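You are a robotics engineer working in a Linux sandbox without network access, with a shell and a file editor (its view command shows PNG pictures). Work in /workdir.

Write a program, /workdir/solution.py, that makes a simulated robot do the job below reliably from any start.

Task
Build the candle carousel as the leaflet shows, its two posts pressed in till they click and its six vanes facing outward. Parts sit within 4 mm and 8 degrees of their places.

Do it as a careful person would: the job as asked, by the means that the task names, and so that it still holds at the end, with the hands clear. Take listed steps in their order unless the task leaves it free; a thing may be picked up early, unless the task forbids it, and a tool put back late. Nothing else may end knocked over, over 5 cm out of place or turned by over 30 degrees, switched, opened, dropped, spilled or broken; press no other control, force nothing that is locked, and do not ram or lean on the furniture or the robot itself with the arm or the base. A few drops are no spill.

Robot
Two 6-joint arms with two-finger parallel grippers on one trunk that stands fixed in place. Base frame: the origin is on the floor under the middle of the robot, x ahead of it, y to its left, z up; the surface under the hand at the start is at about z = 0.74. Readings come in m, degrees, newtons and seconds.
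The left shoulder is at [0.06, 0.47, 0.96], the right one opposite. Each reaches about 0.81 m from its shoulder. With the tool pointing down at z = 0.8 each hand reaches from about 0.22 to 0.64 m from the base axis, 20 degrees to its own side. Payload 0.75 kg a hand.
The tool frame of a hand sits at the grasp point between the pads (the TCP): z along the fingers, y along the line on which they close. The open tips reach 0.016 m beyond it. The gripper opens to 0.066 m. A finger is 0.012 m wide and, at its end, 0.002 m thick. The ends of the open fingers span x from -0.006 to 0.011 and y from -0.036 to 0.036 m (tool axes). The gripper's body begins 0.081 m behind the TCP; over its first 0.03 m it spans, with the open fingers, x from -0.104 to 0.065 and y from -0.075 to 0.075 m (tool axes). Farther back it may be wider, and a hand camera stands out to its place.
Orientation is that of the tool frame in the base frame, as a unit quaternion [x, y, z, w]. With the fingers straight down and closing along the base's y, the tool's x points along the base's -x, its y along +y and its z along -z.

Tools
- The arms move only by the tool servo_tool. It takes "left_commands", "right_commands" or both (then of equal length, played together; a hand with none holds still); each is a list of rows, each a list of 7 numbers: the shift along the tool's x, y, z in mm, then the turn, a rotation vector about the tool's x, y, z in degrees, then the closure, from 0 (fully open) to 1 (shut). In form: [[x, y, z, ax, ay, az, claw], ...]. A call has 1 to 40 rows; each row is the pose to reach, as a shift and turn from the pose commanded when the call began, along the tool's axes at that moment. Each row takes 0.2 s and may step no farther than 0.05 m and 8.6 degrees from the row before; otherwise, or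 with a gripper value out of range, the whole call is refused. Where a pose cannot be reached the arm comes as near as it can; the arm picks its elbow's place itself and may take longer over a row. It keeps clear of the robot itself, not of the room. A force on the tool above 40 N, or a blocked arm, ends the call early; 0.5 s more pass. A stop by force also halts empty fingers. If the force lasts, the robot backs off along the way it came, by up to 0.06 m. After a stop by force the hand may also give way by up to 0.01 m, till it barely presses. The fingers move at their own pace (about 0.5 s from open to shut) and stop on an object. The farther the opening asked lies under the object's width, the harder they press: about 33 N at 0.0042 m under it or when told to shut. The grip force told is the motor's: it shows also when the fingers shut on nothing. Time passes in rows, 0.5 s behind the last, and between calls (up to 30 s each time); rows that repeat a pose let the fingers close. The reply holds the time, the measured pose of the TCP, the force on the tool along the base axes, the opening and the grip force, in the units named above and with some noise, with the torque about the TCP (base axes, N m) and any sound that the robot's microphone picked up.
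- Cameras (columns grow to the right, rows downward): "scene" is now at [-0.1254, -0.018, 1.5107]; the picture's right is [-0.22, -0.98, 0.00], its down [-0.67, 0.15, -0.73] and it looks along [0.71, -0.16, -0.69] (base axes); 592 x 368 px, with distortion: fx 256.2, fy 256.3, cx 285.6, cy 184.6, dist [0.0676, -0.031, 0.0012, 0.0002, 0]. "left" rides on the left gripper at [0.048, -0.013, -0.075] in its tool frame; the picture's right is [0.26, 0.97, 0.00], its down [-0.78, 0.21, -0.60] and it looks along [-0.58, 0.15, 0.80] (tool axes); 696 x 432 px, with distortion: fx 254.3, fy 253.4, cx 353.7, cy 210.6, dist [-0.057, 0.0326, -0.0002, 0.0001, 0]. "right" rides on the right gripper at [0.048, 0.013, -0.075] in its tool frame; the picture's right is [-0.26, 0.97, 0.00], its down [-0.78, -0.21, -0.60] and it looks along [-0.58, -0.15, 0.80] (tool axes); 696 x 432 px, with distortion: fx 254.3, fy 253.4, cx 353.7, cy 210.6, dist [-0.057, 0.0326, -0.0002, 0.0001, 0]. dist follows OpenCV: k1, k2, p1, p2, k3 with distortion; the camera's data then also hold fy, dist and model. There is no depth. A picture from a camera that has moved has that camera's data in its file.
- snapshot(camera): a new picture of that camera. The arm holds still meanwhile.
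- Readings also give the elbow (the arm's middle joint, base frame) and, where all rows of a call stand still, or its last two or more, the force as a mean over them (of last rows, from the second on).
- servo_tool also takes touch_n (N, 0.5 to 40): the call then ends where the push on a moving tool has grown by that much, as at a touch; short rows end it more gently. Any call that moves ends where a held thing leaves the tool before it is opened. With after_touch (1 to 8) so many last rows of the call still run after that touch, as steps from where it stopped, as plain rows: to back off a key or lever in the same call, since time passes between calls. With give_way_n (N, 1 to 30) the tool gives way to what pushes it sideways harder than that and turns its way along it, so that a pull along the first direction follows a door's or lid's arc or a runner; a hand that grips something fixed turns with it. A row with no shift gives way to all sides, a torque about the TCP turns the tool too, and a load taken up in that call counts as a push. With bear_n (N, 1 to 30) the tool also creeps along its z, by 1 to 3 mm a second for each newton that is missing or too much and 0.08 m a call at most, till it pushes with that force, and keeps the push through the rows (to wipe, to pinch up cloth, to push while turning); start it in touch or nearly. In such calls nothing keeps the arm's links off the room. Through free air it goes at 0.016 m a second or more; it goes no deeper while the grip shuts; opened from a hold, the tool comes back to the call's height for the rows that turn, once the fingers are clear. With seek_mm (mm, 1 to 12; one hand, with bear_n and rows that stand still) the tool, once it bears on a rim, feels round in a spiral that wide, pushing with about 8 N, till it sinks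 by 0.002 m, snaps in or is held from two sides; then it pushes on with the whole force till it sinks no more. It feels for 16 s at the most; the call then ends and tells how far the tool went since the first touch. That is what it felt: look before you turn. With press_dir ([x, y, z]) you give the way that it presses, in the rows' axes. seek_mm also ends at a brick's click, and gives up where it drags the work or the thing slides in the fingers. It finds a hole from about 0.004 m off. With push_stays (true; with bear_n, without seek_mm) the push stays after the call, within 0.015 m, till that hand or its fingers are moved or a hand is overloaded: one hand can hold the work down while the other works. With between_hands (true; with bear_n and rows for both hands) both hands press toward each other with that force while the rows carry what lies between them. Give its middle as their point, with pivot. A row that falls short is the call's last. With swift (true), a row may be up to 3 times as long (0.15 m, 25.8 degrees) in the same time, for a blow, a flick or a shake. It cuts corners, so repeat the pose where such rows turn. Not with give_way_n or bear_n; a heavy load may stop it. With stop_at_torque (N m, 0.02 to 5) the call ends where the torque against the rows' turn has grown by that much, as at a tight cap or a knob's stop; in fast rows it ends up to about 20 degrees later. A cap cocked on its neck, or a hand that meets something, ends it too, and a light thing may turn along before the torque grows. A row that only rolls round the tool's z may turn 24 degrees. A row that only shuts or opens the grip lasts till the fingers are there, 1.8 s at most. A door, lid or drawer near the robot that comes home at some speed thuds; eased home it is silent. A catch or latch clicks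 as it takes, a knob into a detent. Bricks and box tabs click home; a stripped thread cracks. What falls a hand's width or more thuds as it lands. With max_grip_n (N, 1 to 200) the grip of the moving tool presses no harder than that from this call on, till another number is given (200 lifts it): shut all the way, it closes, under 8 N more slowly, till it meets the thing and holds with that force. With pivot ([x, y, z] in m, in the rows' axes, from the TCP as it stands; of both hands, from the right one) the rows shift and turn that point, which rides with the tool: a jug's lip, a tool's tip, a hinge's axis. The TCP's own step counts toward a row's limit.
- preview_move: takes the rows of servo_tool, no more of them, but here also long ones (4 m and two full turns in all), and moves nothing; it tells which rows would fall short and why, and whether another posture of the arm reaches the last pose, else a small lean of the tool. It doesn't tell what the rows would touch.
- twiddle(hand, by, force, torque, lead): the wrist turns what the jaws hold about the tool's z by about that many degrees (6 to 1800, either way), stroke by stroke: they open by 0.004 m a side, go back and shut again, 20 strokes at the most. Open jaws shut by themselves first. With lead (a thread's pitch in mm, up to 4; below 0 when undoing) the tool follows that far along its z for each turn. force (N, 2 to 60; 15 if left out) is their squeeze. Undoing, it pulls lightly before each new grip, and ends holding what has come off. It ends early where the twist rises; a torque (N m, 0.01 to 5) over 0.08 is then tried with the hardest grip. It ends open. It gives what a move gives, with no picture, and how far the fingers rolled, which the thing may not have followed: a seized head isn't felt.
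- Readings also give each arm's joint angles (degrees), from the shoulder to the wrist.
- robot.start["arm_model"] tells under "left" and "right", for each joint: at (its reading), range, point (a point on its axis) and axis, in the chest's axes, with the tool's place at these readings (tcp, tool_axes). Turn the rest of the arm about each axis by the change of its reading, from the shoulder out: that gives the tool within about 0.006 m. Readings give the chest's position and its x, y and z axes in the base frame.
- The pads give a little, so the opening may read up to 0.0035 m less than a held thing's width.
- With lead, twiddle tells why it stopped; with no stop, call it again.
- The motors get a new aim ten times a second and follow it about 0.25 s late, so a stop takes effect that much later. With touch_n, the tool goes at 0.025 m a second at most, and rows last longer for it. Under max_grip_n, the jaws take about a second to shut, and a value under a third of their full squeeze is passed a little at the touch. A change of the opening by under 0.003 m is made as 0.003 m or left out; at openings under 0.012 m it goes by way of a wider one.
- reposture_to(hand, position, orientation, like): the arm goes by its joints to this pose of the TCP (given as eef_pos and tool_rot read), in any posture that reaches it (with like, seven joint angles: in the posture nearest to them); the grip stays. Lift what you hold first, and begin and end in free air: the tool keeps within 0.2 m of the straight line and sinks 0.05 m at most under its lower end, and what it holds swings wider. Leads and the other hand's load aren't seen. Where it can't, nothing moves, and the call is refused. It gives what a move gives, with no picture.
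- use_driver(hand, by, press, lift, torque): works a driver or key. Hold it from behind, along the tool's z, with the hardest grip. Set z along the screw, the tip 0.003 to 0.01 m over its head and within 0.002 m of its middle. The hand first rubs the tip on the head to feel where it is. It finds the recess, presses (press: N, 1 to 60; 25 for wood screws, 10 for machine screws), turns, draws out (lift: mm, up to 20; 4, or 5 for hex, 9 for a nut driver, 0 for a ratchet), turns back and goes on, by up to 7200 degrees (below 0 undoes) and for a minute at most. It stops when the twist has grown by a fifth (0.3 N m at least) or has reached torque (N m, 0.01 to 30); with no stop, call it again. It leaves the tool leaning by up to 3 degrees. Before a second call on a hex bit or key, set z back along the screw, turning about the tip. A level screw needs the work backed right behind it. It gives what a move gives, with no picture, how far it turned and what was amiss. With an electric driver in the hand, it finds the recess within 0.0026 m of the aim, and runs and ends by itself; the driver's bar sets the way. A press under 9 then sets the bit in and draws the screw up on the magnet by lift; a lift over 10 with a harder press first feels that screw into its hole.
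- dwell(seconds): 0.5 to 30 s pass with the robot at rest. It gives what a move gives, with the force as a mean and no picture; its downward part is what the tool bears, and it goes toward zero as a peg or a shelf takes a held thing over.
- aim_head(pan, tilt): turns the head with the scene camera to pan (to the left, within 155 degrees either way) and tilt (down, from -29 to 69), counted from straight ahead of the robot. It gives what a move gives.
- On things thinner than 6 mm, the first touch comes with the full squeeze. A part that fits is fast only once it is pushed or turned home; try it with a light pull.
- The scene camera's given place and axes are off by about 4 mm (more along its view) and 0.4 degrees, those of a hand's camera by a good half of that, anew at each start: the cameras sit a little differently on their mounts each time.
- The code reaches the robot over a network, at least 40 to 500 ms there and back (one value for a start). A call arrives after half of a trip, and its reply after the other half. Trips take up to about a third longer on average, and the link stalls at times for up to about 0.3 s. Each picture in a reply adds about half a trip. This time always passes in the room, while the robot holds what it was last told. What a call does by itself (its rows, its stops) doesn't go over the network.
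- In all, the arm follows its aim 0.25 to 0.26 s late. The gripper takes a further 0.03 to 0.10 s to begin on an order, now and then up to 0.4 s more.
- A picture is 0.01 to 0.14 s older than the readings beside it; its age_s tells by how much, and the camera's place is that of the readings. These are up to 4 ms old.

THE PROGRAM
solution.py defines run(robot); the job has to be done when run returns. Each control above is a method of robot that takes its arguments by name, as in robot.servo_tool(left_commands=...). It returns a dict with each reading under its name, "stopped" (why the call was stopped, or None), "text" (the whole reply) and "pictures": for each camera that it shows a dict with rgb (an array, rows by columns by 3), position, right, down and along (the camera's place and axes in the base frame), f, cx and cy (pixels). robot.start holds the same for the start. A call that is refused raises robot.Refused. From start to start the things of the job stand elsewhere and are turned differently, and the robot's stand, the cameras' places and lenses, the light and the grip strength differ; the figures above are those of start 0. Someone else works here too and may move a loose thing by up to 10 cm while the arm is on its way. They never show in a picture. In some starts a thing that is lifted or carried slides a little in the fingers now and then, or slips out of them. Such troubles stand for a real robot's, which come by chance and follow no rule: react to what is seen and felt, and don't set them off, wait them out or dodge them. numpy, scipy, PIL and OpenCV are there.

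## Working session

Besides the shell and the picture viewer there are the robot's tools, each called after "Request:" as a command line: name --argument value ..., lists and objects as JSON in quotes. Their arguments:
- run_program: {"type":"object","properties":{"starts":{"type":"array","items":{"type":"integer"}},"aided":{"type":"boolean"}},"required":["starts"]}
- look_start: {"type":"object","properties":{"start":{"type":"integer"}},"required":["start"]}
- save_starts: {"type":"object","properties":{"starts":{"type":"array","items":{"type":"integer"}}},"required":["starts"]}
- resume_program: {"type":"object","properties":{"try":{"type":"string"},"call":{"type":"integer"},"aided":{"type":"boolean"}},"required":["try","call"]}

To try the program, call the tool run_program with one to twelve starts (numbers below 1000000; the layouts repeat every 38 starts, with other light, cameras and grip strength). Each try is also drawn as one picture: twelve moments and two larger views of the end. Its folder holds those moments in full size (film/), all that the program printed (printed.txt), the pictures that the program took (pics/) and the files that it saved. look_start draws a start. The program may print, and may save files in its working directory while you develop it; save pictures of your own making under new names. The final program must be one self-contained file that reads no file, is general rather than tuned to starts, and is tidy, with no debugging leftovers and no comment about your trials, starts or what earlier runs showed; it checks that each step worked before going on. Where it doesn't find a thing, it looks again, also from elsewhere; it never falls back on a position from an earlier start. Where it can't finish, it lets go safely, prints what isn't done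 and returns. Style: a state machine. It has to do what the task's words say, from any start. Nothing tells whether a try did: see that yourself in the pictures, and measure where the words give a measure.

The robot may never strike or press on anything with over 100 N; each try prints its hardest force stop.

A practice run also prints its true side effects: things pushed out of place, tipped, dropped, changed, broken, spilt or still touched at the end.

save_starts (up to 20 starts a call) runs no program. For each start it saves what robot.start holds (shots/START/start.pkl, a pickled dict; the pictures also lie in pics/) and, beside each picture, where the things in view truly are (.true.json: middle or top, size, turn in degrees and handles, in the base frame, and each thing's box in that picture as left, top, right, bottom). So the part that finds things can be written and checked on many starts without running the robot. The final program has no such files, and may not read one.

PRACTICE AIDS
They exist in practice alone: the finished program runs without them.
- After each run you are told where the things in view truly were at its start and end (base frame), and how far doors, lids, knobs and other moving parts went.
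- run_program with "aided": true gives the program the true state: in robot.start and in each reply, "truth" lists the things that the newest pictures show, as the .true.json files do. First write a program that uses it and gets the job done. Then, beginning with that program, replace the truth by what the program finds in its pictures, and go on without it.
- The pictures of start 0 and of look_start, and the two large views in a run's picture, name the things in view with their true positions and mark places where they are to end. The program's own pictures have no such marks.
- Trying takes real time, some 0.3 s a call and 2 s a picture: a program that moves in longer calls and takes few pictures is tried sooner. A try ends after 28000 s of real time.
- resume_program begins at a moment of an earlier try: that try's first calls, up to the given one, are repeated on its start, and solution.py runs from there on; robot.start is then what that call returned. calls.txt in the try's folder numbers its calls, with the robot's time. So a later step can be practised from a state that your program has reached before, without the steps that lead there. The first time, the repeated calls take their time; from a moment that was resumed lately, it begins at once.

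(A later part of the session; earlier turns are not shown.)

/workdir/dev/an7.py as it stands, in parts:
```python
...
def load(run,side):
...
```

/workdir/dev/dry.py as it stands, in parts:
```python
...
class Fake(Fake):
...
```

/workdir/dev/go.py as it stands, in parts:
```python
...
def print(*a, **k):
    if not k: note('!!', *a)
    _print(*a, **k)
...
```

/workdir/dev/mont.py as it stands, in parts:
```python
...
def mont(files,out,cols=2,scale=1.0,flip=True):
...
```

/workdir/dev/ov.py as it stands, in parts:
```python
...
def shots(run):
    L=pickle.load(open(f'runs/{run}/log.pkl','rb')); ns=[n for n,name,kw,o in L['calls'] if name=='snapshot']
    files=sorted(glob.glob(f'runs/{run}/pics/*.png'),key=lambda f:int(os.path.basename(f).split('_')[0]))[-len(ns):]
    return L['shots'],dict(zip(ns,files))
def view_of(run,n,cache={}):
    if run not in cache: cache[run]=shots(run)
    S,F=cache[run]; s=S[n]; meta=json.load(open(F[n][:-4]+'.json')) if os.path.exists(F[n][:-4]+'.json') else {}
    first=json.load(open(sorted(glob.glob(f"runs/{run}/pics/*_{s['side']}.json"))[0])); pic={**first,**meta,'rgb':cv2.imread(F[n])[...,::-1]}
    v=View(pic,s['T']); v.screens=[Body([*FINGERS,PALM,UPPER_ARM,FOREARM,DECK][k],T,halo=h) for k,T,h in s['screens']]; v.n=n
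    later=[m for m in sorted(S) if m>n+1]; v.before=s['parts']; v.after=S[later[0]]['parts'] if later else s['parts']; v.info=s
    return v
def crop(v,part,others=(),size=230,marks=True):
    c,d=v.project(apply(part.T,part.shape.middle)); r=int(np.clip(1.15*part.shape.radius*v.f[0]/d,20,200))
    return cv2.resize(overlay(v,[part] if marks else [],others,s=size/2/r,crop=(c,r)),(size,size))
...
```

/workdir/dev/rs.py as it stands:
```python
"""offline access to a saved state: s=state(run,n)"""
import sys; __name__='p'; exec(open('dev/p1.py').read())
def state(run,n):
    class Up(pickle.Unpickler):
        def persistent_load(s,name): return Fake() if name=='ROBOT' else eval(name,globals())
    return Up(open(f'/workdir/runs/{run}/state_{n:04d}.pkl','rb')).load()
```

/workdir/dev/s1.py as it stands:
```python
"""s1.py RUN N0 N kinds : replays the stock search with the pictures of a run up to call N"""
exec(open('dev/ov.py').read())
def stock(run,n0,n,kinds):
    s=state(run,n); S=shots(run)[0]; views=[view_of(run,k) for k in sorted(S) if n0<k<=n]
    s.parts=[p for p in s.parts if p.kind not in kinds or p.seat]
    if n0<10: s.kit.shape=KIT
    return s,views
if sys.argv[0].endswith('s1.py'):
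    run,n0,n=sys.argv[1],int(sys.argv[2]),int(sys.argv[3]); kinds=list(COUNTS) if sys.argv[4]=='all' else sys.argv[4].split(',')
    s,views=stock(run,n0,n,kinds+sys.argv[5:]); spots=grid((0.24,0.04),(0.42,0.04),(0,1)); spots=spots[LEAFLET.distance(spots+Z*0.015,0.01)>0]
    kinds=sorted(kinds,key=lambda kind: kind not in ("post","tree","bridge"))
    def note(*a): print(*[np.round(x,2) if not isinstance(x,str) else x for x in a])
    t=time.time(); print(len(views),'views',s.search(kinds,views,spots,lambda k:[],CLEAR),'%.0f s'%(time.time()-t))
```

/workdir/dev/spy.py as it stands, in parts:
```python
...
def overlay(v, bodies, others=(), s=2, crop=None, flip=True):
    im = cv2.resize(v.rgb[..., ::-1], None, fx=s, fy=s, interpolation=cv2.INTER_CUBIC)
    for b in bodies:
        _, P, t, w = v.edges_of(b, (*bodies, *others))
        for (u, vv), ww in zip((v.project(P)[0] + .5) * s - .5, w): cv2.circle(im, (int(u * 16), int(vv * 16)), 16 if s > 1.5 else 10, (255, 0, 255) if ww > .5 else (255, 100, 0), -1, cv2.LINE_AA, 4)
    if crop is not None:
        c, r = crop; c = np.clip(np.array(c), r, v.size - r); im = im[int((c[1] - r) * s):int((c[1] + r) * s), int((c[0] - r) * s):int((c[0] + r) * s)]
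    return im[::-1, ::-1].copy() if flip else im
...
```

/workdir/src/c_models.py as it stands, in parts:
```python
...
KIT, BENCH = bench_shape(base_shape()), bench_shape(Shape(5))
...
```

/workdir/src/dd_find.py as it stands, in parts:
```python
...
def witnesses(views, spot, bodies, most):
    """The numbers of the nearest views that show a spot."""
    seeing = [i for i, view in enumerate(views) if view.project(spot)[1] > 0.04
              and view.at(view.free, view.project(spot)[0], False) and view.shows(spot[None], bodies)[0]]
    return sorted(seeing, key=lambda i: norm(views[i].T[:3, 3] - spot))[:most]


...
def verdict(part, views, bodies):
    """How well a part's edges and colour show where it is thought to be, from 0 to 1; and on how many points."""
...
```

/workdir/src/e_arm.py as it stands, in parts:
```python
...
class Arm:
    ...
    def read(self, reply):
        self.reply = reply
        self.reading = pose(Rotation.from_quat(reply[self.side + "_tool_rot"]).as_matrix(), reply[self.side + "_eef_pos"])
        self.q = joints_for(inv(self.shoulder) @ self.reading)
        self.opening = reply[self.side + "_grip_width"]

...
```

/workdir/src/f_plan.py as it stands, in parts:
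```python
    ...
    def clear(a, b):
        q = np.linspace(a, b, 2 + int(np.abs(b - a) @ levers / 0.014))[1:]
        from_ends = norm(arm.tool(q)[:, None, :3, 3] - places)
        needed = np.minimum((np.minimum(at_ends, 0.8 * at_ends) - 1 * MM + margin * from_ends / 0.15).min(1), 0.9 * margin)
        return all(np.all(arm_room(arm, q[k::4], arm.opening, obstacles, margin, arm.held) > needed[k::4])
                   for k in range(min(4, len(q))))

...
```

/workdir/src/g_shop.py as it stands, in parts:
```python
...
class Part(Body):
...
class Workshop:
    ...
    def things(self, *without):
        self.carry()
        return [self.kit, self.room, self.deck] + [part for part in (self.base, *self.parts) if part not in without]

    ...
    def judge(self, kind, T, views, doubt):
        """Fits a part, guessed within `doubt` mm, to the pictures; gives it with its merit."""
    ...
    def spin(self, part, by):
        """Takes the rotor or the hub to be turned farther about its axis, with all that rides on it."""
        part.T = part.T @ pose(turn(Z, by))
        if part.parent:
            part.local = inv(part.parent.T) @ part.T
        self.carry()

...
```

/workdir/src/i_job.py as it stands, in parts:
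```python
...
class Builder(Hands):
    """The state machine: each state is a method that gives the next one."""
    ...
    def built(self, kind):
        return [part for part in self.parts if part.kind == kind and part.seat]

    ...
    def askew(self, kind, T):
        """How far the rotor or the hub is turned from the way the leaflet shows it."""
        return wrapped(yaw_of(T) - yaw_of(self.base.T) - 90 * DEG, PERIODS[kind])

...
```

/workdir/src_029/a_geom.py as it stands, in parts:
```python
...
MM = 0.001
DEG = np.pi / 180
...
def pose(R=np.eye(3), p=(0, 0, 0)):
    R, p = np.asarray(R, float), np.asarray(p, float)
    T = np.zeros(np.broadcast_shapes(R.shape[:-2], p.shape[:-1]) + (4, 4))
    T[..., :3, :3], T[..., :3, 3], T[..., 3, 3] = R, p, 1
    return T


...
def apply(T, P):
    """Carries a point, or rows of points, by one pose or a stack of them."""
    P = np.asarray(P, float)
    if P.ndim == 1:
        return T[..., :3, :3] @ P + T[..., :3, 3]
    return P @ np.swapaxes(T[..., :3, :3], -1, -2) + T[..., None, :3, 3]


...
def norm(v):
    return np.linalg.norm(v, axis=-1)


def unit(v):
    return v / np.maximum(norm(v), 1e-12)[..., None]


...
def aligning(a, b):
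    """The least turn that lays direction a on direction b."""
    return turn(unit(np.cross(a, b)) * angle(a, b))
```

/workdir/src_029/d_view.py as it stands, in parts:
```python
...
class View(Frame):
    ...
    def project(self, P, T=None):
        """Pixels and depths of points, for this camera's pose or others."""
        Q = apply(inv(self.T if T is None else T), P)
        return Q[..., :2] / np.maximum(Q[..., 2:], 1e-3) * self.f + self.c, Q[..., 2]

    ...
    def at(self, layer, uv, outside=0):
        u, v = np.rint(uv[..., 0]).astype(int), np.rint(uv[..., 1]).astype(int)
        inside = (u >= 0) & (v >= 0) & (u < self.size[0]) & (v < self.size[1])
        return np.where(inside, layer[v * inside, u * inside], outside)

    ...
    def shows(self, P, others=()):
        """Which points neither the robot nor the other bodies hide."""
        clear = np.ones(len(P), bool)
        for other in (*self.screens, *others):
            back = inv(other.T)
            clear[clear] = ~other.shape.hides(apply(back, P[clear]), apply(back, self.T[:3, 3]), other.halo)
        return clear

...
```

```bash
cd /workdir; export OMP_NUM_THREADS=1; cat dev/ov.py; cat dev/o2.py; cat src/dd_find.py
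```

```text
"""ov.py RUN KIND N1 N2..: crops round the nearest part of a kind, raw and with the program's estimate (after that picture)"""
exec(open('dev/rs.py').read())
def shots(run):
    L=pickle.load(open(f'runs/{run}/log.pkl','rb')); ns=[n for n,name,kw,o in L['calls'] if name=='snapshot']
    files=sorted(glob.glob(f'runs/{run}/pics/*.png'),key=lambda f:int(os.path.basename(f).split('_')[0]))[-len(ns):]
    return L['shots'],dict(zip(ns,files))
def view_of(run,n,cache={}):
    if run not in cache: cache[run]=shots(run)
    S,F=cache[run]; s=S[n]; meta=json.load(open(F[n][:-4]+'.json')) if os.path.exists(F[n][:-4]+'.json') else {}
    first=json.load(open(sorted(glob.glob(f"runs/{run}/pics/*_{s['side']}.json"))[0])); pic={**first,**meta,'rgb':cv2.imread(F[n])[...,::-1]}
    v=View(pic,s['T']); v.screens=[Body([*FINGERS,PALM,UPPER_ARM,FOREARM,DECK][k],T,halo=h) for k,T,h in s['screens']]; v.n=n
    later=[m for m in sorted(S) if m>n+1]; v.before=s['parts']; v.after=S[later[0]]['parts'] if later else s['parts']; v.info=s
    return v
def crop(v,part,others=(),size=230,marks=True):
    c,d=v.project(apply(part.T,part.shape.middle)); r=int(np.clip(1.15*part.shape.radius*v.f[0]/d,20,200))
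    return cv2.resize(overlay(v,[part] if marks else [],others,s=size/2/r,crop=(c,r)),(size,size))
if sys.argv[0].endswith('ov.py'):
    run,kind=sys.argv[1:3]; ims=[]
    for n in map(int,sys.argv[3:]):
        v=view_of(run,n); p=Part(kind,min((T for k,T in v.before if k==kind),key=lambda T:norm(T[:3,3]-v.T[:3,3])))
        ims+=[crop(v,p,marks=False),crop(v,p)]; cv2.putText(ims[-1],str(n),(3,14),0,.5,(255,0,255))
    mont(ims,'pics/m.png',6)
"""o2.py RUN KINDS Z R N..: crops round the base's axis at height Z (mm), radius R, with the program's estimates after the picture"""
exec(open('dev/ov.py').read())
run,kinds,z,R=sys.argv[1],sys.argv[2].split(','),float(sys.argv[3]),float(sys.argv[4]); ims=[]
for n in map(int,sys.argv[5:]):
    v=view_of(run,n); ps=[Part(k,T) for k,T in v.after]; shown=[p for p in ps if p.kind in kinds and norm(p.T[:2,3])<.09]
    c,d=v.project(np.array([0,0,z*MM])); r=int(np.clip(R*MM*v.f[0]/d,20,210))
    ims.append(cv2.resize(overlay(v,shown,ps,s=300/2/r,crop=(c,r)),(300,300))); cv2.putText(ims[-1],str(n),(3,14),0,.5,(255,255,0))
mont(ims,'pics/m.png',4)
# ----------------------------------------------------------------------------- finding parts

UNSEEN = 0.3   # the edge strength counted where a picture shows nothing
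BORDER = 64
SIGHTS = unit(np.random.default_rng(0).normal(size=(250, 3)))
PALE, DARK = ((-0.14, -0.1, 4.6), (0.22, 0.5, 6)), ((0.12, 0.1, 3.8), (0.55, 1.2, 5.45))
RED, GREEN = ((0.25, -0.2, 4), (2, 0.22, 6)), ((-0.9, 0.35, 3.8), (-0.2, 1.4, 6))
# For each kind: its colour as ranges of log(r/g), log(g/b) and log(brightness), and points that show it.
COLOURS = {
    "base": (DARK, [(x, y, 17) for x in (-25, 25) for y in (-50, 0, 50)]),
    "tealight": (RED, [(x, y, 15) for x in (-9, 9) for y in (-9, 9)]),
    "post": (PALE, [(0, 0, z) for z in (18, 50, 80, 110)]),
    "rotor": (PALE, [(x, y, 22) for x in (-22, 22) for y in (-22, 22)]),
    "tree": (GREEN, [(0, 0, z) for z in (11, 19, 27, 35)]),
    "bridge": (DARK, [(0, y, 4) for y in (-55, -20, 20, 55)]),
    "hub": (DARK, [(x, y, 10) for x in (-18, 18) for y in (-18, 18)]),
    "vane": (PALE, [(0, 0, 22), (22, 0, 26), (42, 0, 26), (58, 0, 26)]),
}


def attitudes(kind):
    """The ways a loose part may stand, lie or lean."""
    if kind in ("vane", "bridge"):
        ways = itertools.product(range(0, 360, 9), (-18, -6, 6, 18, 30), range(0, 360, 20)) if kind == "vane" else \
            itertools.product(range(0, 180, 4), (0, 90, 180), (-10, -5, 0, 5, 10))
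        return euler("ZYX", *np.array(list(ways)).T * DEG)
    tilts = dict(tealight=(0, 15, 30, 90), hub=(0, 12, 24, 150, 180), rotor=(0, 10, 20, 27, 35, 100, 108),
                 post=(0, 76, 83, 90), tree=(0, 25, 90, 105, 120))[kind]
    step = 5 * MM / SHAPES[kind].radius
    return np.vstack([euler("ZY", np.linspace(0, 2 * np.pi, 1 + int(2 * np.pi * np.sin(tilt) / step), False), tilt)
                      for tilt in np.array(tilts) * DEG])


@functools.cache
def sketches(kind):
    """A few edge points, with their tangents, that show from each of SIGHTS."""
    shape, found = SHAPES[kind], []
    for sight in SIGHTS:
        eye = shape.middle + 0.3 * sight
        P, tangent, weight, out = shape.outline(eye)
        keep = (weight > 0) & (norm(out) > 0) & (np.abs(tangent @ sight) < 0.9) & ~shape.hides(P, eye)
        keep = np.flatnonzero(keep)
        chosen = [keep[0]]
        while len(chosen) < 32:
            chosen.append(keep[norm(np.cross(P[keep, None] - P[chosen], sight)).min(1).argmax()])
        found.append([P[chosen], tangent[chosen]])
    return np.array(found)


def tint_of(soft):
    return 2 * np.log(soft) @ np.array([[1, 0, 1 / 3], [-1, 1, 1 / 3], [0, -1, 1 / 3]], np.float32)


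class Evidence:
    """What one picture says for one kind of part: its edge strengths and where its colour shows."""

    def __init__(self, view, kind, known, slack, covers=()):
        self.view, self.kind = view, kind
        (low, high), self.cores = COLOURS[kind][0], np.array(COLOURS[kind][1]) * MM
        tint = tint_of(view.soft)
        colour = cv2.GaussianBlur(np.all((tint > low) & (tint < high), 2).astype(np.float32), (0, 0), slack)
        layers = np.concatenate([view.strength(slack), [colour * 255]]).astype(np.uint8)
        for body in known:
            P, tangent = view.edges_of(body)[1:3]
            ends = np.rint([view.project(P + side * tangent * body.shape.step * MM / 2)[0] for side in (-1, 1)])
            lines, direction = np.swapaxes(ends, 0, 1).astype(np.int32), direction_bin(view.normals(P, tangent)[1])
            for k, layer in enumerate(layers[:BINS]):
                explained = np.full(layer.shape, 255, np.uint8)
                cv2.polylines(explained, lines[(direction - k + 1) % BINS < 3], False, UNSEEN * 255, 2 * slack + 3)
                np.minimum(layer, explained, layer)
        layers[:, ~view.free | view.covered([*view.screens, Body(LEAFLET, np.eye(4))]) | view.covered(covers, 6)] = UNSEEN * 255
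        self.layers = np.pad(layers, ((0, 0), (BORDER, BORDER), (BORDER, BORDER)), constant_values=UNSEEN * 255)

    def colour(self, P):
        return self.view.at(self.layers[BINS, BORDER:, BORDER:], self.view.project(P)[0], UNSEEN * 255) / 255

    def marks(self, T):
        """How well the holes in a part's top show at each pose; from 0 to 1."""
        edges = SHAPES[self.kind].edges
        P, tangent = np.hsplit(edges[np.sum(edges[:, 6:9] * edges[:, 9:12], 1) > 0.99, :6], 2)
        uv, normal = self.view.normals(apply(T, P), tangent @ np.swapaxes(T[:, :3, :3], 1, 2))[:2]
        u, v = np.moveaxis(np.rint(np.clip(uv, -1, self.view.size)).astype(int) + BORDER, -1, 0)
        return self.layers[direction_bin(normal), v, u].mean(1) / 255

    def score(self, T, shifts=np.zeros((1, 3))):
        """How well each pose (rows), moved by each small shift (columns), fits; from 0 to 1."""
        view, middle = self.view, SHAPES[self.kind].middle
        sight = np.argmax((apply(inv(T), view.T[:3, 3]) - middle) @ SIGHTS.T, 1)
        P, tangent = np.moveaxis(sketches(self.kind)[sight], 1, 0)
        uv, normal = view.normals(apply(T, P), tangent @ np.swapaxes(T[:, :3, :3], 1, 2))[:2]
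        layer = np.c_[direction_bin(normal), np.full((len(T), len(self.cores)), BINS)]
        uv = np.clip(np.hstack([uv, view.project(apply(T, self.cores))[0]]), -BORDER / 2, view.size + BORDER / 2 - 2)
        centre = apply(T, middle).mean(0)
        moves = np.clip(view.project(centre + shifts)[0] - view.project(centre)[0], -BORDER / 2, BORDER / 2)
        height, width = self.layers.shape[1:]
        places = (np.rint(uv + BORDER) @ [1, width] + layer * height * width).astype(np.int32)
        values = self.layers.ravel()[places.T[..., None] + (np.rint(moves) @ [1, width]).astype(np.int32)]
        edges, colour = values[:P.shape[1]].sum(0, np.uint16), values[P.shape[1]:].sum(0, np.uint16)
        return (0.7 * edges / P.shape[1] + 0.3 * colour / len(self.cores)) / 255


def floors(spot, radius, bodies):
    """The heights on which something near a spot may rest."""
    around = spot + grid((1, 0.5), (1, 0.5), (0, 1)) * radius
    tops = np.full(len(around), -MAT_THICK * MM)
    for body in bodies:
        P = apply(inv(body.T), around)[:, :2]
        for _, _, low, high in body.shape.solids:
            if (high - low)[:2].min() > 0.02 > (high - low)[2]:
                below = np.all((P > low[:2]) & (P < high[:2]), 1)
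                tops[below] = np.maximum(tops[below], body.T[2, 3] + high[2])
    return np.unique(np.round(tops / 0.003)) * 0.003


def witnesses(views, spot, bodies, most):
    """The numbers of the nearest views that show a spot."""
    seeing = [i for i, view in enumerate(views) if view.project(spot)[1] > 0.04
              and view.at(view.free, view.project(spot)[0], False) and view.shows(spot[None], bodies)[0]]
    return sorted(seeing, key=lambda i: norm(views[i].T[:3, 3] - spot))[:most]


def guesses(kind, views, spots, bodies, shelves):
    """Poses of a kind of part near some spots that fit the pictures roughly, the best first."""
    shape, R = SHAPES[kind], attitudes(kind)
    lowest = (shape.corners @ R[:, 2].T).min(0)
    resting = pose(R, -R @ shape.middle * [1, 1, 0] - np.outer(lowest, Z))
    shifts = grid((0.0175, 0.005), (0.0175, 0.005), (0, 1))
    rough, fine = (functools.cache(lambda i, slack=slack: Evidence(views[i], kind, bodies, slack)) for slack in (3, 1))
    found = []
    for spot in spots:
        seeing = witnesses(views, spot + Z * 0.02, bodies, 4)
        for floor in floors(spot, shape.radius, shelves) if seeing else ():
            around = spot + grid((0.028, 0.004), (0.028, 0.004), (0.012, 0.006)) + Z * (floor + 0.015)
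            if np.mean([rough(i).colour(around) for i in seeing], 0).max() < 0.5:
                continue
            T = shifted(resting, spot + Z * floor)
            score = np.zeros((len(T), len(shifts)))
            for n, i in enumerate(seeing):
                score += rough(i).score(T, shifts)
                if n < len(seeing) - 1:
                    best = np.argsort(-score.max(1))[:max(len(T) // 3, 30)]
                    T, score = T[best], score[best]
            order = np.argsort(-score.max(1))
            leaders = np.unique(np.rint(angle(T[order, :3, 2], Z) / (15 * DEG)), return_index=True)[1]  # of each tilt
            for k in order[sorted({0, 1, 2, *np.sort(leaders)[:3]})]:
                found.append((score[k].max() / (len(seeing) + 0.1), shifted(T[k], shifts[score[k].argmax()]), seeing))
    rough.cache_clear()
    chance = np.random.default_rng(0)
    better = []
    for _, T, seeing in sorted(found, key=lambda guess: -guess[0])[:24 + len(found) // 10]:
        for spread in (1.0, 0.7, 0.5, 0.3):
            tries = chance.normal(size=(40, 6)) * spread * np.r_[[0.003] * 3, [0.004 / shape.radius] * 3]
            tries = nudged(T @ pose(p=shape.middle), tries * (np.arange(40) > 0)[:, None]) @ pose(p=-shape.middle)
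            score = sum(fine(i).score(tries)[:, 0] for i in seeing) / (len(seeing) + 0.1)
            T = tries[np.argmax(score)]
        better.append((score.max(), T))
    return sorted(better, key=lambda guess: -guess[0])


def verdict(part, views, bodies):
    """How well a part's edges and colour show where it is thought to be, from 0 to 1; and on how many points."""
    share, count = agreement(views, part, bodies)
    (low, high), cores = COLOURS[part.kind][0], apply(part.T, np.array(COLOURS[part.kind][1]) * MM)
    matches = []
    for view in views:
        uv = view.project(cores)[0]
        u, v = np.rint(uv[view.at(view.free, uv, False) & view.shows(cores, bodies)]).astype(int).T
        tint = tint_of(view.soft[v, u])
        matches += list(np.all((tint > low) & (tint < high), -1))
    return share * (0.6 + 0.4 * (np.mean(matches) if matches else 0.7)), count


def distinct(kind, guessed, most):
    """The first of the guessed poses that differ from all before them."""
    kept = []
    for _, T in guessed:
        cores = apply(T, np.array(COLOURS[kind][1]) * MM if kind in ("vane", "post") else SHAPES[kind].middle[None])
        if len(kept) < most and all(norm(cores - other).max() > 0.006 or abs(T[:3, 2] @ T0[:3, 2]) < 0.95
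                                    or T[2, 2] * T0[2, 2] < -0.1 for T0, other in kept):
            kept.append((T, cores))
    return [T for T, _ in kept]
```

```bash
cd /workdir; export OMP_NUM_THREADS=1; cat > /tmp/r.py <<'EOF'
import sys; sys.argv=['x']
exec(open('dev/s1.py').read())
s,views=stock('029_start57',0,63,['rotor'])
T=pose(aligning(Z,unit(np.array([0.04,0.36,0.93]))),np.array([-13,385,-13])*MM)
m,p=s.judge('rotor',T,views,4); print(m,p.T)
ims=[]
for i in witnesses(views,apply(T,p.shape.middle+Z*.012),s.parts,6):
    v=views[i]; ims+=[crop(v,p,marks=False,size=300),crop(v,p,size=300)]; print(v.n,norm(v.T[:3,3]-T[:3,3]),verdict(p,[v],s.things()))
mont(ims,'pics/m.png',4)
EOF
python /tmp/r.py
```

```text
0.3734905327043161 [[ 0.37 -0.93  0.05 -0.01]
 [ 0.86  0.37  0.36  0.39]
 [-0.35 -0.09  0.93 -0.02]
 [ 0.    0.    0.    1.  ]]
11 0.3565503229112565 (np.float64(0.2529089891554055), np.float64(97.6))
21 0.36795586670293584 (np.float64(0.7200037018187995), np.float64(103.0))
47 0.4056964231006847 (np.float64(0.18095434457140858), np.float64(181.0))
13 0.40588268950089057 (np.float64(0.8090977047086418), np.float64(181.4))
51 0.43691546637419887 (np.float64(0.19674745411794944), np.float64(152.8))
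53 0.47641455454280807 (np.float64(0.12768688809481138), np.float64(167.60000000000002))
```

View /workdir/pics/m.png

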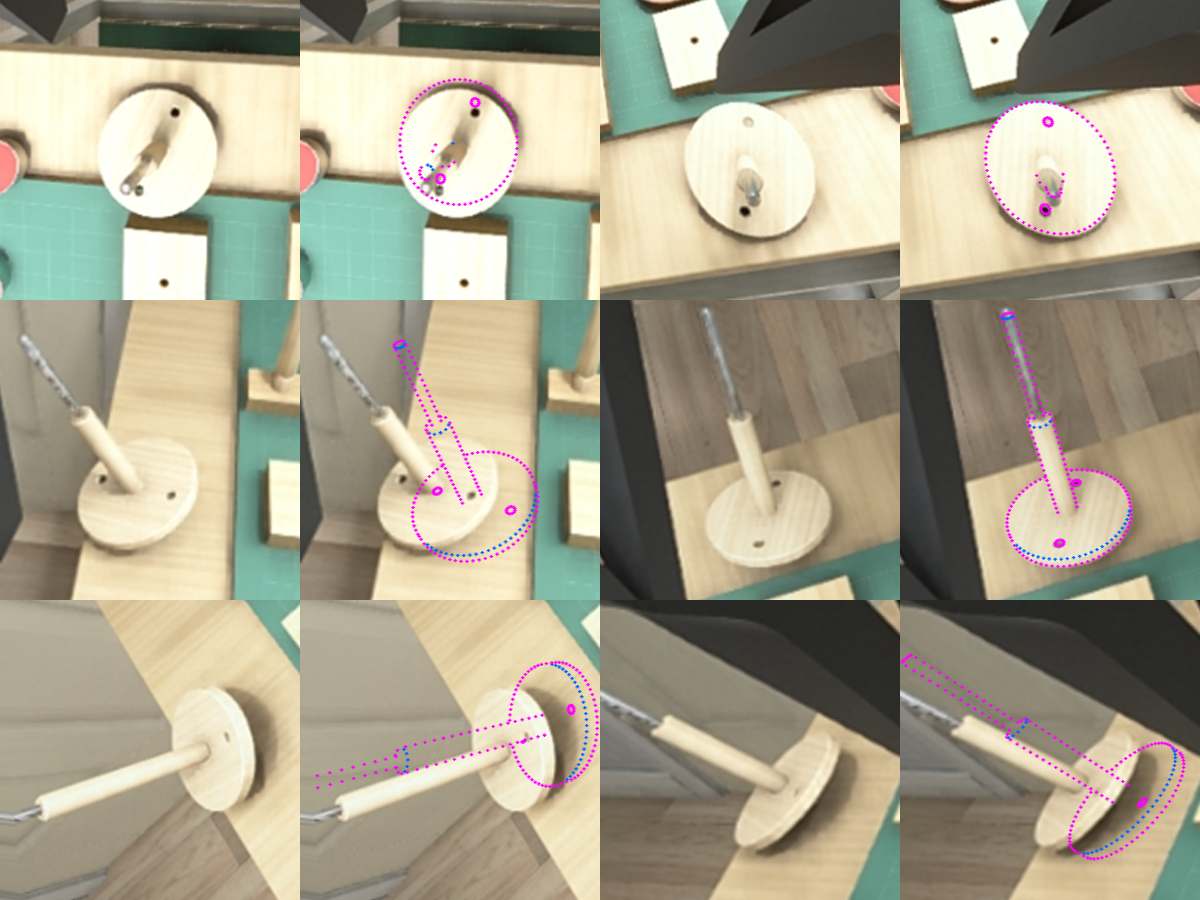

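```bash
cd /workdir; export OMP_NUM_THREADS=1; cat > /tmp/r.py <<'EOF'
import sys; sys.argv=['x']
exec(open('dev/s1.py').read())
run='029_start57'
S=shots(run)[0]; L=pickle.load(open(f'runs/{run}/log.pkl','rb'))
spot=np.array([-.012,.4,.03]); ims=[]
for n in sorted(S):
    v=view_of(run,n); c,d=v.project(spot)
    if d>.05 and v.at(v.free,c,False) and v.shows(spot[None],[])[0] and d<.6:
        r=int(np.clip(.1*v.f[0]/d,20,210)); im=cv2.resize(overlay(v,[Part('rotor',pose(p=(-.012,.393,-.009)))],[],s=200/2/r,crop=(c,r)),(200,200)); cv2.putText(im,str(n),(3,14),0,.5,(255,255,0)); ims.append(im)
print(len(ims)); mont(ims[:16]+ims[16::max(1,len(ims[16:])//8)][:8],'pics/m.png',6)
EOF
python /tmp/r.py; cat runs/029_start57/printed.txt | head -20
```

```text
109
build_in: the left arm is at the end of its reach
build_in: the left arm is at the end of its reach
fetch: a rotor is not where it was
build_in: a tree does not find its way in
build_in: a vane sticks on its way in
build_in: a vane does not sit in its place
build_in: a vane does not sit in its place
build_in: a vane cannot be made out in the fingers
deliver: the left arm fell short
build_in: a vane does not find its way in
build_in: the right arm was stopped: stopped in row 8 (right hand): the force on the tool passed its limit at 40 N (the readings are from after the stop); the commanded pose is now the measured one
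build_in: the right arm is at the end of its reach
deliver: the right arm fell short
build_in: the left arm was stopped: stopped in row 6 (left hand): the force on the tool passed its limit at 40 N (the readings are from after the stop); the commanded pose is now the measured one
build_in: the left arm is at the end of its reach
deliver: the left arm fell short
build_in: a vane did not stay where it was put
align: the fingers missed a tree
align: no hand can turn the rotor
inspect: the right arm fell short
```

View /workdir/pics/m.png

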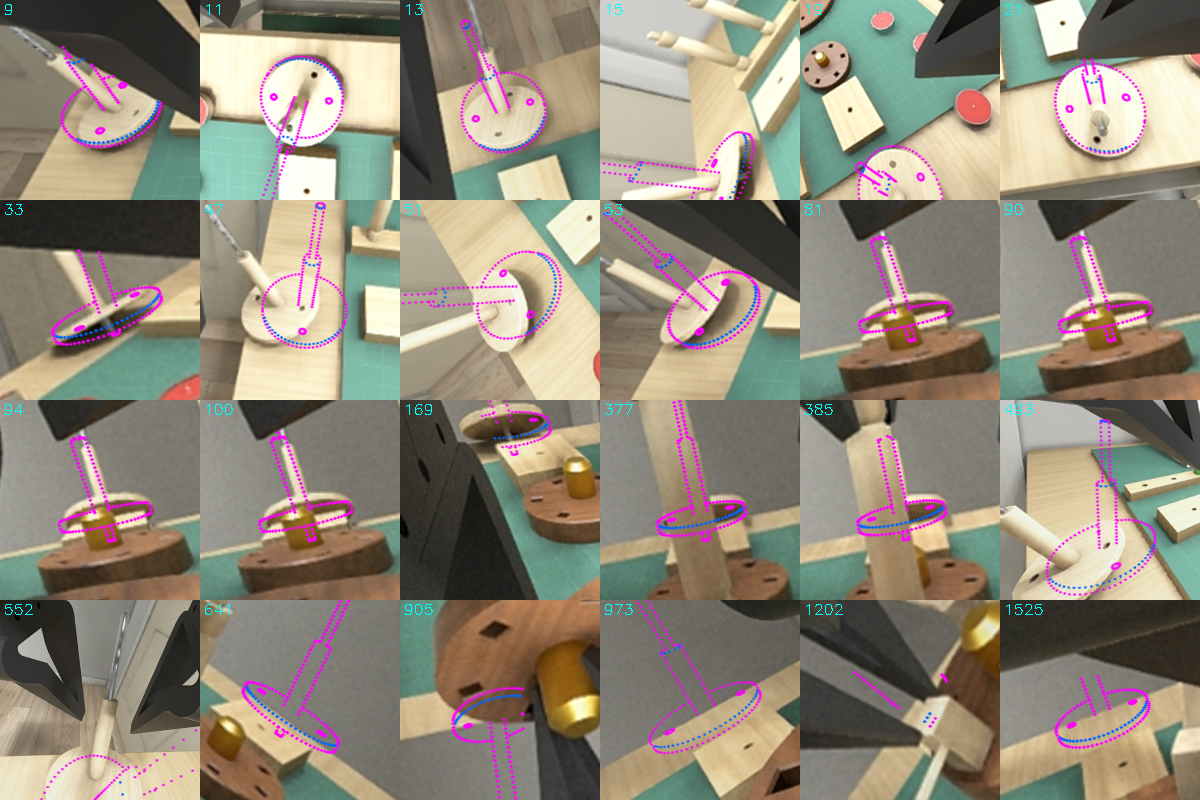

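```bash
cd /workdir; export OMP_NUM_THREADS=1; cat dev/spy.py; cat > /tmp/r.py <<'EOF'
import sys; sys.argv=['x']
exec(open('dev/dry.py').read())
for run,n in (('029_start40',1703),('029_start38',1599)):
    old=state(run,n); S=Builder(Fake()); S.deck.T=old.deck.T; S.unknown=[]; S.kit.shape=BENCH; S.located=True
    for a,b in zip(S.arms,old.arms): a.stand,a.errors,a.doubt,a.q,a.opening=b.stand,b.errors,b.doubt,b.q,b.opening; a.aim=a.q
    S.parts,S.base=old.parts,old.base
    rotor=S.built('rotor')[0]; print(run,old.state,S.askew('rotor',rotor.T)/DEG,S.askew('hub',S.built('hub')[0].T)/DEG)
    for extra in (0,20,40,60,90,-20,-40,-60):
        S.spin(rotor,extra*DEG-S.askew('rotor',rotor.T)+.12*(extra==0)); S.turnings.clear(); S.state='align'; S.setbacks=0
        for a in S.arms: a.q=a.rest; a.aim=a.q
        print('\n',extra,end=': '); t=time.time(); S.run(); print('%.0f s'%(time.time()-t), S.askew('rotor',rotor.T)/DEG)
EOF
timeout 560 python /tmp/r.py
```

```text
import pickle, time, os, traceback, copy
np.set_printoptions(precision=2, suppress=True, linewidth=200)
U = np.array([MM] * 3 + [DEG] * 3)
class Spy:
    """dev: logs every call"""
    def __init__(s, robot):
        s.r, s.start, s.n, s.log, s.Refused, s.t, s.truth = robot, robot.start, 0, [], robot.Refused, 0, robot.start.get('truth')
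    def __getattr__(s, name):
        if name.startswith('__'): raise AttributeError(name)
        def call(**kw):
            out = getattr(s.r, name)(**kw); s.n += 1; s.t = out.get('time_s', s.t)
            if out.get('truth'): s.truth = out['truth']
            s.log.append((s.n, name, kw, {k: v for k, v in out.items() if k not in ('pictures',)}))
            extra = [l for l in out['text'].split('\n') if l and l.split(':')[0].replace('left_', '').replace('right_', '') not in
                     ('time_s', 'eef_pos', 'tool_rot', 'contact_force', 'wrist_torque', 'grip_width', 'grasp_force', 'joint angles', 'elbow', 'mean force', 'chest position', 'chest axes', 'head pan, tilt') and 'allow a turn' not in l and not l.startswith('stops so far')]
            if extra and name != 'snapshot': note(f'   [{s.n}] {name}:', ' | '.join(extra)[:400])
            return out
        return call
def overlay(v, bodies, others=(), s=2, crop=None, flip=True):
    im = cv2.resize(v.rgb[..., ::-1], None, fx=s, fy=s, interpolation=cv2.INTER_CUBIC)
    for b in bodies:
        _, P, t, w = v.edges_of(b, (*bodies, *others))
        for (u, vv), ww in zip((v.project(P)[0] + .5) * s - .5, w): cv2.circle(im, (int(u * 16), int(vv * 16)), 16 if s > 1.5 else 10, (255, 0, 255) if ww > .5 else (255, 100, 0), -1, cv2.LINE_AA, 4)
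    if crop is not None:
        c, r = crop; c = np.clip(np.array(c), r, v.size - r); im = im[int((c[1] - r) * s):int((c[1] + r) * s), int((c[0] - r) * s):int((c[0] + r) * s)]
    return im[::-1, ::-1].copy() if flip else im
SHOTS = {}
_shoot = Workshop.shoot
def shoot(self, arm):
    v = _shoot(self, arm); v.n = self.robot.n
    SHOTS[v.n] = dict(side=arm.side, T=v.T.copy(), q=arm.q.copy(), tool=arm.tool(), opening=arm.opening, parts=[(p.kind, p.T.copy()) for p in self.parts],
                      screens=[([*FINGERS, PALM, UPPER_ARM, FOREARM, DECK].index(b.shape), b.T.copy(), b.halo) for b in v.screens])
    return v
Workshop.shoot = shoot
def named():
    out = {id(v): k for k, v in globals().items() if isinstance(v, (Shape, type)) and not k.startswith('_')}
    out.update({id(v): f'SHAPES[{k!r}]' for k, v in SHAPES.items()}); out.update({id(v): f'FINGERS[{k}]' for k, v in enumerate(FINGERS)})
    return out
def dump(shop):
    names = named()
    class Pk(pickle.Pickler):
        def persistent_id(s, o):
            if o is shop.robot: return 'ROBOT'
            if isinstance(o, View): return 'None'
            if isinstance(o, dict) and 'pictures' in o: return repr({k: v for k, v in o.items() if k not in ('pictures', 'truth')}).replace('array', 'np.array')
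            return names.get(id(o))
    with open(f'state_{shop.robot.n:04d}.pkl', 'wb') as f: Pk(f).dump(shop)
def restore(robot, run, n):
    class Up(pickle.Unpickler):
        def persistent_load(s, name): return robot if name == 'ROBOT' else eval(name, globals())
    robot.n = n
    robot.start = dict(robot.start, pictures=pickle.load(open(f'/workdir/shots/{int(run.split("start")[1]) % 38}/start.pkl', 'rb'))['pictures'])
    return Up(open(f'/workdir/runs/{run}/state_{n:04d}.pkl', 'rb')).load()
def finish(robot):
    pickle.dump(dict(calls=robot.log, shots=SHOTS), open('log.pkl', 'wb'))
029_start40 mend 21.554132654491728 -0.034460630512644794

 0: align: no hand can turn the rotor
align: no hand can turn the rotor
align: no hand can turn the rotor
align: no hand can turn the rotor
align: no hand can turn the rotor
align: no hand can turn the rotor
17 s 6.876956081236281

 20: align: no hand can turn the rotor
align: no hand can turn the rotor
align: no hand can turn the rotor
align: no hand can turn the rotor
align: no hand can turn the rotor
align: no hand can turn the rotor
22 s 19.99840845868002

 40: align: no hand can turn the rotor
align: no hand can turn the rotor
align: no hand can turn the rotor
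align: no hand can turn the rotor
align: no hand can turn the rotor
align: no hand can turn the rotor
19 s 39.99663039556995

 60: align: no hand can turn the rotor
align: no hand can turn the rotor
align: no hand can turn the rotor
align: no hand can turn the rotor
align: no hand can turn the rotor
align: no hand can turn the rotor
14 s 59.99691922939182

 90: align: no hand can turn the rotor
align: no hand can turn the rotor
align: no hand can turn the rotor
align: no hand can turn the rotor
align: no hand can turn the rotor
align: no hand can turn the rotor
20 s 89.99886493925045

 -20: align: no hand can turn the rotor
align: no hand can turn the rotor
align: no hand can turn the rotor
align: no hand can turn the rotor
align: no hand can turn the rotor
align: no hand can turn the rotor
20 s -19.990511645299776

 -40: align: no hand can turn the rotor
align: no hand can turn the rotor
align: no hand can turn the rotor
align: no hand can turn the rotor
align: no hand can turn the rotor
align: no hand can turn the rotor
18 s -40.00235825211564

 -60: align: no hand can turn the rotor
align: no hand can turn the rotor
align: no hand can turn the rotor
align: no hand can turn the rotor
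align: no hand can turn the rotor
align: no hand can turn the rotor
17 s -60.00343195926286
029_start38 mend 34.23560948625366 0.6175625792560564

 0: align: no hand can turn the rotor
align: no hand can turn the rotor
align: no hand can turn the rotor
align: no hand can turn the rotor
align: no hand can turn the rotor
align: no hand can turn the rotor
16 s 6.873757409196783

 20: align: no hand can turn the rotor
align: no hand can turn the rotor
align: no hand can turn the rotor
align: no hand can turn the rotor
align: no hand can turn the rotor
align: no hand can turn the rotor
19 s 20.00080312374716

 40: align: no hand can turn the rotor
align: no hand can turn the rotor
align: no hand can turn the rotor
align: no hand can turn the rotor
align: no hand can turn the rotor
align: no hand can turn the rotor
14 s 40.00112935655508

 60: align: no hand can turn the rotor
align: no hand can turn the rotor
align: no hand can turn the rotor
align: no hand can turn the rotor
align: no hand can turn the rotor
align: no hand can turn the rotor
17 s 60.00055497851796

 90: align: no hand can turn the rotor
align: no hand can turn the rotor
align: no hand can turn the rotor
align: no hand can turn the rotor
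align: no hand can turn the rotor
align: no hand can turn the rotor
20 s 89.99929468398415

 -20: align: no hand can turn the rotor
align: no hand can turn the rotor
align: no hand can turn the rotor
align: no hand can turn the rotor
align: no hand can turn the rotor
align: no hand can turn the rotor
24 s -20.002825693570916

 -40: align: no hand can turn the rotor
align: no hand can turn the rotor
align: no hand can turn the rotor
align: no hand can turn the rotor
align: no hand can turn the rotor
align: no hand can turn the rotor
19 s -39.99985317398581

 -60: align: no hand can turn the rotor
align: no hand can turn the rotor
align: no hand can turn the rotor
align: no hand can turn the rotor
align: no hand can turn the rotor
align: no hand can turn the rotor
24 s -59.999103802718594
```

```bash
cd /workdir; for r in 40 38 84 90 41 69; do echo "--- $r"; grep -E "^revolve|^  turned|^inspected|^!! (align|inspect)|^fetch (hub|bridge)" runs/029_start$r/notes.txt | cut -c1-170; done
```

```text
Run 026: vanes work (x-pinch direct, or handovers). inspect/align/wind_up added; next = full runs. dev/rs.py: state(run,n) offline
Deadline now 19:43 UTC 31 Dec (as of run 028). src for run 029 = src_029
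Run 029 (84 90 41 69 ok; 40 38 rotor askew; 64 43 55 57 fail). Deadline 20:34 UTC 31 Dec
--- 40
revolve rotor 60.000 1 left rotor 0.294 [-1.78 -1.03 79.36] [ 0.17 -0.3  -0.94]
  turned 60.006 161.104
revolve rotor -60.000 1 left rotor 1.429 [-1.03  1.78 79.36] [ 0.31  0.12 -0.94]
  turned -60.256 -151.658
revolve rotor 61.452 1 left rotor 0.291 [ 0.    2.05 79.36] [ 0.19 -0.27 -0.94]
  turned 61.372 -91.094
fetch bridge right 2.248 [ 110.07 -225.24   12.03] [0.   1.41 2.99] [ 0.    0.71 -0.71] [ 0.    0.7  -0.71]
revolve rotor -10.820 1 right rotor 2.779 [ 0.   5.2 82. ] [ 0.87  0.14 -0.47]
  turned -10.980 -96.113
revolve rotor 6.648 1 left rotor 2.216 [ 0.    3.86 80.4 ] [ 0.74 -0.14 -0.66]
  turned 6.191 -91.621
fetch hub left 0.344 [ 15.   175.12   0.06] [ 1.65 -0.44 19.3 ] [ 0.33 -0.09 -0.94] [ 0.34  0.01 -0.94]
revolve rotor 7.400 1 left rotor 2.907 [-1.34  5.02 82.  ] [ 0.86  0.13 -0.5 ]
  turned 6.969 -88.178
fetch hub left 1.995 [  4.84 183.71   0.06] [-0.65 -2.41 19.67] [-0.13 -0.48 -0.87] [-0.28 -0.42 -0.87]
revolve hub 30.000 1 left hub 0.195 [ 1.48  0.86 19.3 ] [ 0.09 -0.37 -0.93]
  turned 29.641 -73.812
revolve hub -14.274 1 left hub 0.951 [ 1.48  0.86 19.3 ] [ 0.24 -0.25 -0.94]
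  turned -14.345 -88.942
inspected [('base', [1.4, -0.5, 0.1], np.float64(1.1)), ('rotor', [0.9, -0.8, 4.4], np.float64(-67.4)), ('hub', [2.5, 0.6, 143.2], np.float64(-89.0))]
!! align: no hand can turn the rotor
inspected [('base', [1.3, -0.4, 0.1], np.float64(1.0)), ('rotor', [0.8, -0.7, 4.3], np.float64(-67.5)), ('hub', [2.6, 0.8, 143.2], np.float64(-88.9))]
--- 38
revolve rotor 60.000 1 right rotor 0.325 [-0.53  1.98 79.36] [ 0.34  0.01 -0.94]
  turned 60.089 -32.881
revolve rotor -150.000 1 right rotor 3.700 [-1.45  1.45 79.36] [-0.09  0.29 -0.95]
  turned -150.025 -168.858
revolve rotor 78.464 1 right rotor 0.544 [-1.78  1.03 79.36] [ 0.36 -0.07 -0.93]
  turned 78.266 -86.972
fetch bridge right 1.114 [ 110.16 -225.28   11.95] [ -0.   -24.48   2.47] [ 0.    0.26 -0.97] [ 0.01  0.26 -0.97]
fetch hub right 2.137 [-41.24 185.32   0.33] [-0.83 -3.1  20.17] [-0.17 -0.62 -0.77] [ 0.45  0.45 -0.77]
revolve hub 90.000 1 right vane 2.158 [ 0.  1. 30.] [ 0.53  0.07 -0.85]
  turned 89.499 58.625
revolve hub -27.187 1 right vane 1.101 [-0.87  0.   23.08] [ 0.12  0.13 -0.98]
  turned -26.733 31.690
inspected [('base', [5.1, -2.7, -0.0], np.float64(1.2)), ('rotor', [5.5, -2.4, 4.0], np.float64(-54.6)), ('hub', [5.4, -4.3, 143.2], np.float64(31.8))]
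!! align: no hand can turn the rotor
!! align: no hand can turn the rotor
!! align: no hand can turn the rotor
!! align: no hand can turn the rotor
inspected [('base', [5.3, -2.6, 0.0], np.float64(1.2)), ('rotor', [5.7, -2.3, 4.2], np.float64(-53.9)), ('hub', [5.4, -4.4, 143.1], np.float64(31.8))]
--- 84
revolve rotor 150.000 1 right rotor 3.064 [ 1.98 -0.53 79.36] [ 0.36 -0.17 -0.92]
  turned 149.406 139.602
revolve rotor -45.628 1 right rotor 0.266 [-0.   -2.05 79.36] [ 0.22  0.25 -0.94]
  turned -45.669 90.129
fetch bridge right 1.193 [ 110.42 -225.12   11.93] [ -0.   -24.48   2.47] [ 0.    0.26 -0.97] [ 0.02  0.26 -0.97]
fetch hub left 2.089 [ 15.02 174.97   0.14] [ 0.99 -3.7  20.79] [ 0.2  -0.74 -0.64] [-0.2  -0.74 -0.64]
revolve hub -16.077 1 right vane 1.043 [-0.87  0.   23.08] [ 0.14  0.14 -0.98]
  turned -15.977 32.861
inspected [('base', [2.7, 3.0, 0.1], np.float64(0.8)), ('rotor', [2.6, 3.3, 3.8], np.float64(87.9)), ('hub', [0.9, 3.5, 143.4], np.float64(33.0))]
--- 90
revolve rotor 60.000 1 left rotor 0.279 [ 1.78  1.03 79.36] [ 0.17 -0.31 -0.94]
  turned 59.840 -30.370
revolve rotor 90.000 1 left rotor 1.104 [-1.45 -1.45 79.36] [ 0.08 -0.3  -0.95]
  turned 89.949 141.717
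revolve rotor -64.221 1 left rotor 0.437 [-1.78 -1.03 79.36] [ 0.38  0.01 -0.92]
  turned -63.929 90.507
fetch bridge right 2.292 [ 110.15 -225.14   11.98] [0.   1.41 2.99] [ 0.    0.71 -0.71] [ 0.    0.71 -0.71]
fetch hub left 0.339 [-21.03 184.31   0.23] [ 1.65  0.44 19.3 ] [ 0.33  0.09 -0.94] [ 0.34 -0.03 -0.94]
revolve rotor -24.473 1 left rotor 5.556 [-0.   -5.91 83.96] [ 0.89  0.4  -0.23]
  turned -24.917 63.849
revolve rotor 26.092 1 left rotor 3.989 [ 1.34 -5.02 82.  ] [ 0.85 -0.17 -0.51]
  turned 26.149 70.832
revolve rotor 19.032 1 left rotor 4.317 [ 1.34 -5.02 82.  ] [ 0.86 -0.07 -0.51]
  turned 19.179 108.731
revolve rotor -18.725 1 left rotor 3.628 [-0.  -5.2 82. ] [ 0.82  0.28 -0.51]
  turned -18.577 90.065
revolve hub 28.033 1 left vane 1.125 [-1.71  0.   23.3 ] [ 0.2  -0.3  -0.93]
  turned 27.776 30.714
inspected [('base', [-1.7, 4.2, 0.2], np.float64(0.4)), ('rotor', [-1.5, 4.8, 3.8], np.float64(90.8)), ('hub', [-0.1, 4.1, 143.2], np.float64(30.4))]
--- 41
revolve rotor 30.000 1 right rotor 0.019 [ 0.  0. 79.] [-0. -0. -1.]
  turned 29.341 -77.198
revolve rotor 30.000 1 right rotor 0.018 [ 0.  0. 79.] [ 0.  0. -1.]
  turned 29.937 -62.468
revolve rotor 120.000 1 right rotor 0.272 [ 0.  0. 79.] [ 0.02 -0.05 -1.  ]
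  turned 119.934 121.100
revolve rotor -27.833 1 right rotor 0.024 [ 0.  0. 79.] [-0.03  0.05 -1.  ]
  turned -27.661 89.084
fetch bridge right 0.530 [ 110.08 -225.25   11.98] [0.  0.  2.4] [ 0.  0. -1.] [ 0. -0. -1.]
fetch hub right 2.029 [ 14.98 175.11   0.21] [ 3.1  -0.83 20.17] [ 0.62 -0.17 -0.77] [ 0.64  0.02 -0.77]
revolve hub 60.000 1 right hub 0.294 [ 0.  0. 19.] [ 0.01  0.03 -1.  ]
revolve hub 60.000 1 right hub 0.753 [ 1.25  2.17 19.67] [ 0.38  0.37 -0.85]
  turned 59.796 43.724
revolve hub -7.099 1 right hub 0.922 [ 0.  0. 19.] [ 0.03 -0.   -1.  ]
  turned -7.222 28.787
inspected [('base', [2.8, -0.1, 0.1], np.float64(-0.8)), ('rotor', [2.6, 0.1, 4.2], np.float64(88.6)), ('hub', [2.7, 0.3, 143.0], np.float64(28.6))]
--- 69
revolve rotor 60.000 1 right rotor 0.379 [ 0.    2.05 79.36] [ 0.34 -0.01 -0.94]
  turned 59.273 -31.205
revolve rotor -150.000 1 right rotor 1.859 [-1.78  1.03 79.36] [-0.14  0.28 -0.95]
  turned -149.883 -170.361
revolve rotor -63.219 1 right rotor 0.327 [-0.   -2.05 79.36] [ 0.2   0.27 -0.94]
  turned -62.622 89.789
fetch bridge right 0.766 [ 110.21 -225.06   12.15] [0.   0.52 2.47] [ 0.    0.26 -0.97] [ 0.02  0.26 -0.97]
fetch bridge right 1.843 [-163.23   80.88    0.31] [ 0.   24.48  2.47] [-0.   -0.26 -0.97] [ 0.15  0.22 -0.97]
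revolve rotor -13.538 1 left rotor 2.323 [-0.  -5.2 82. ] [ 0.86  0.16 -0.48]
  turned -13.461 75.668
revolve rotor 13.577 1 left rotor 2.283 [ 1.34 -5.02 82.  ] [ 0.87  0.   -0.49]
  turned 13.778 70.731
revolve rotor 19.046 1 left rotor 2.424 [ 1.34 -5.02 82.  ] [ 0.87 -0.06 -0.49]
  turned 19.003 107.825
revolve rotor -18.054 1 right rotor 2.706 [-1.34 -5.02 82.  ] [ 0.87  0.04 -0.49]
  turned -17.779 90.771
fetch hub left 0.993 [ 15.08 175.02   0.04] [-0.65 -2.41 19.67] [-0.13 -0.48 -0.87] [-0.24 -0.42 -0.87]
revolve hub 7.143 1 right hub 1.107 [ 1.48 -0.86 19.3 ] [ 0.2   0.26 -0.94]
  turned 6.971 88.937
inspected [('base', [4.0, -6.7, 0.1], np.float64(-0.6)), ('rotor', [3.7, -6.7, 3.5], np.float64(92.8)), ('hub', [5.2, -5.6, 143.2], np.float64(89.1))]
```

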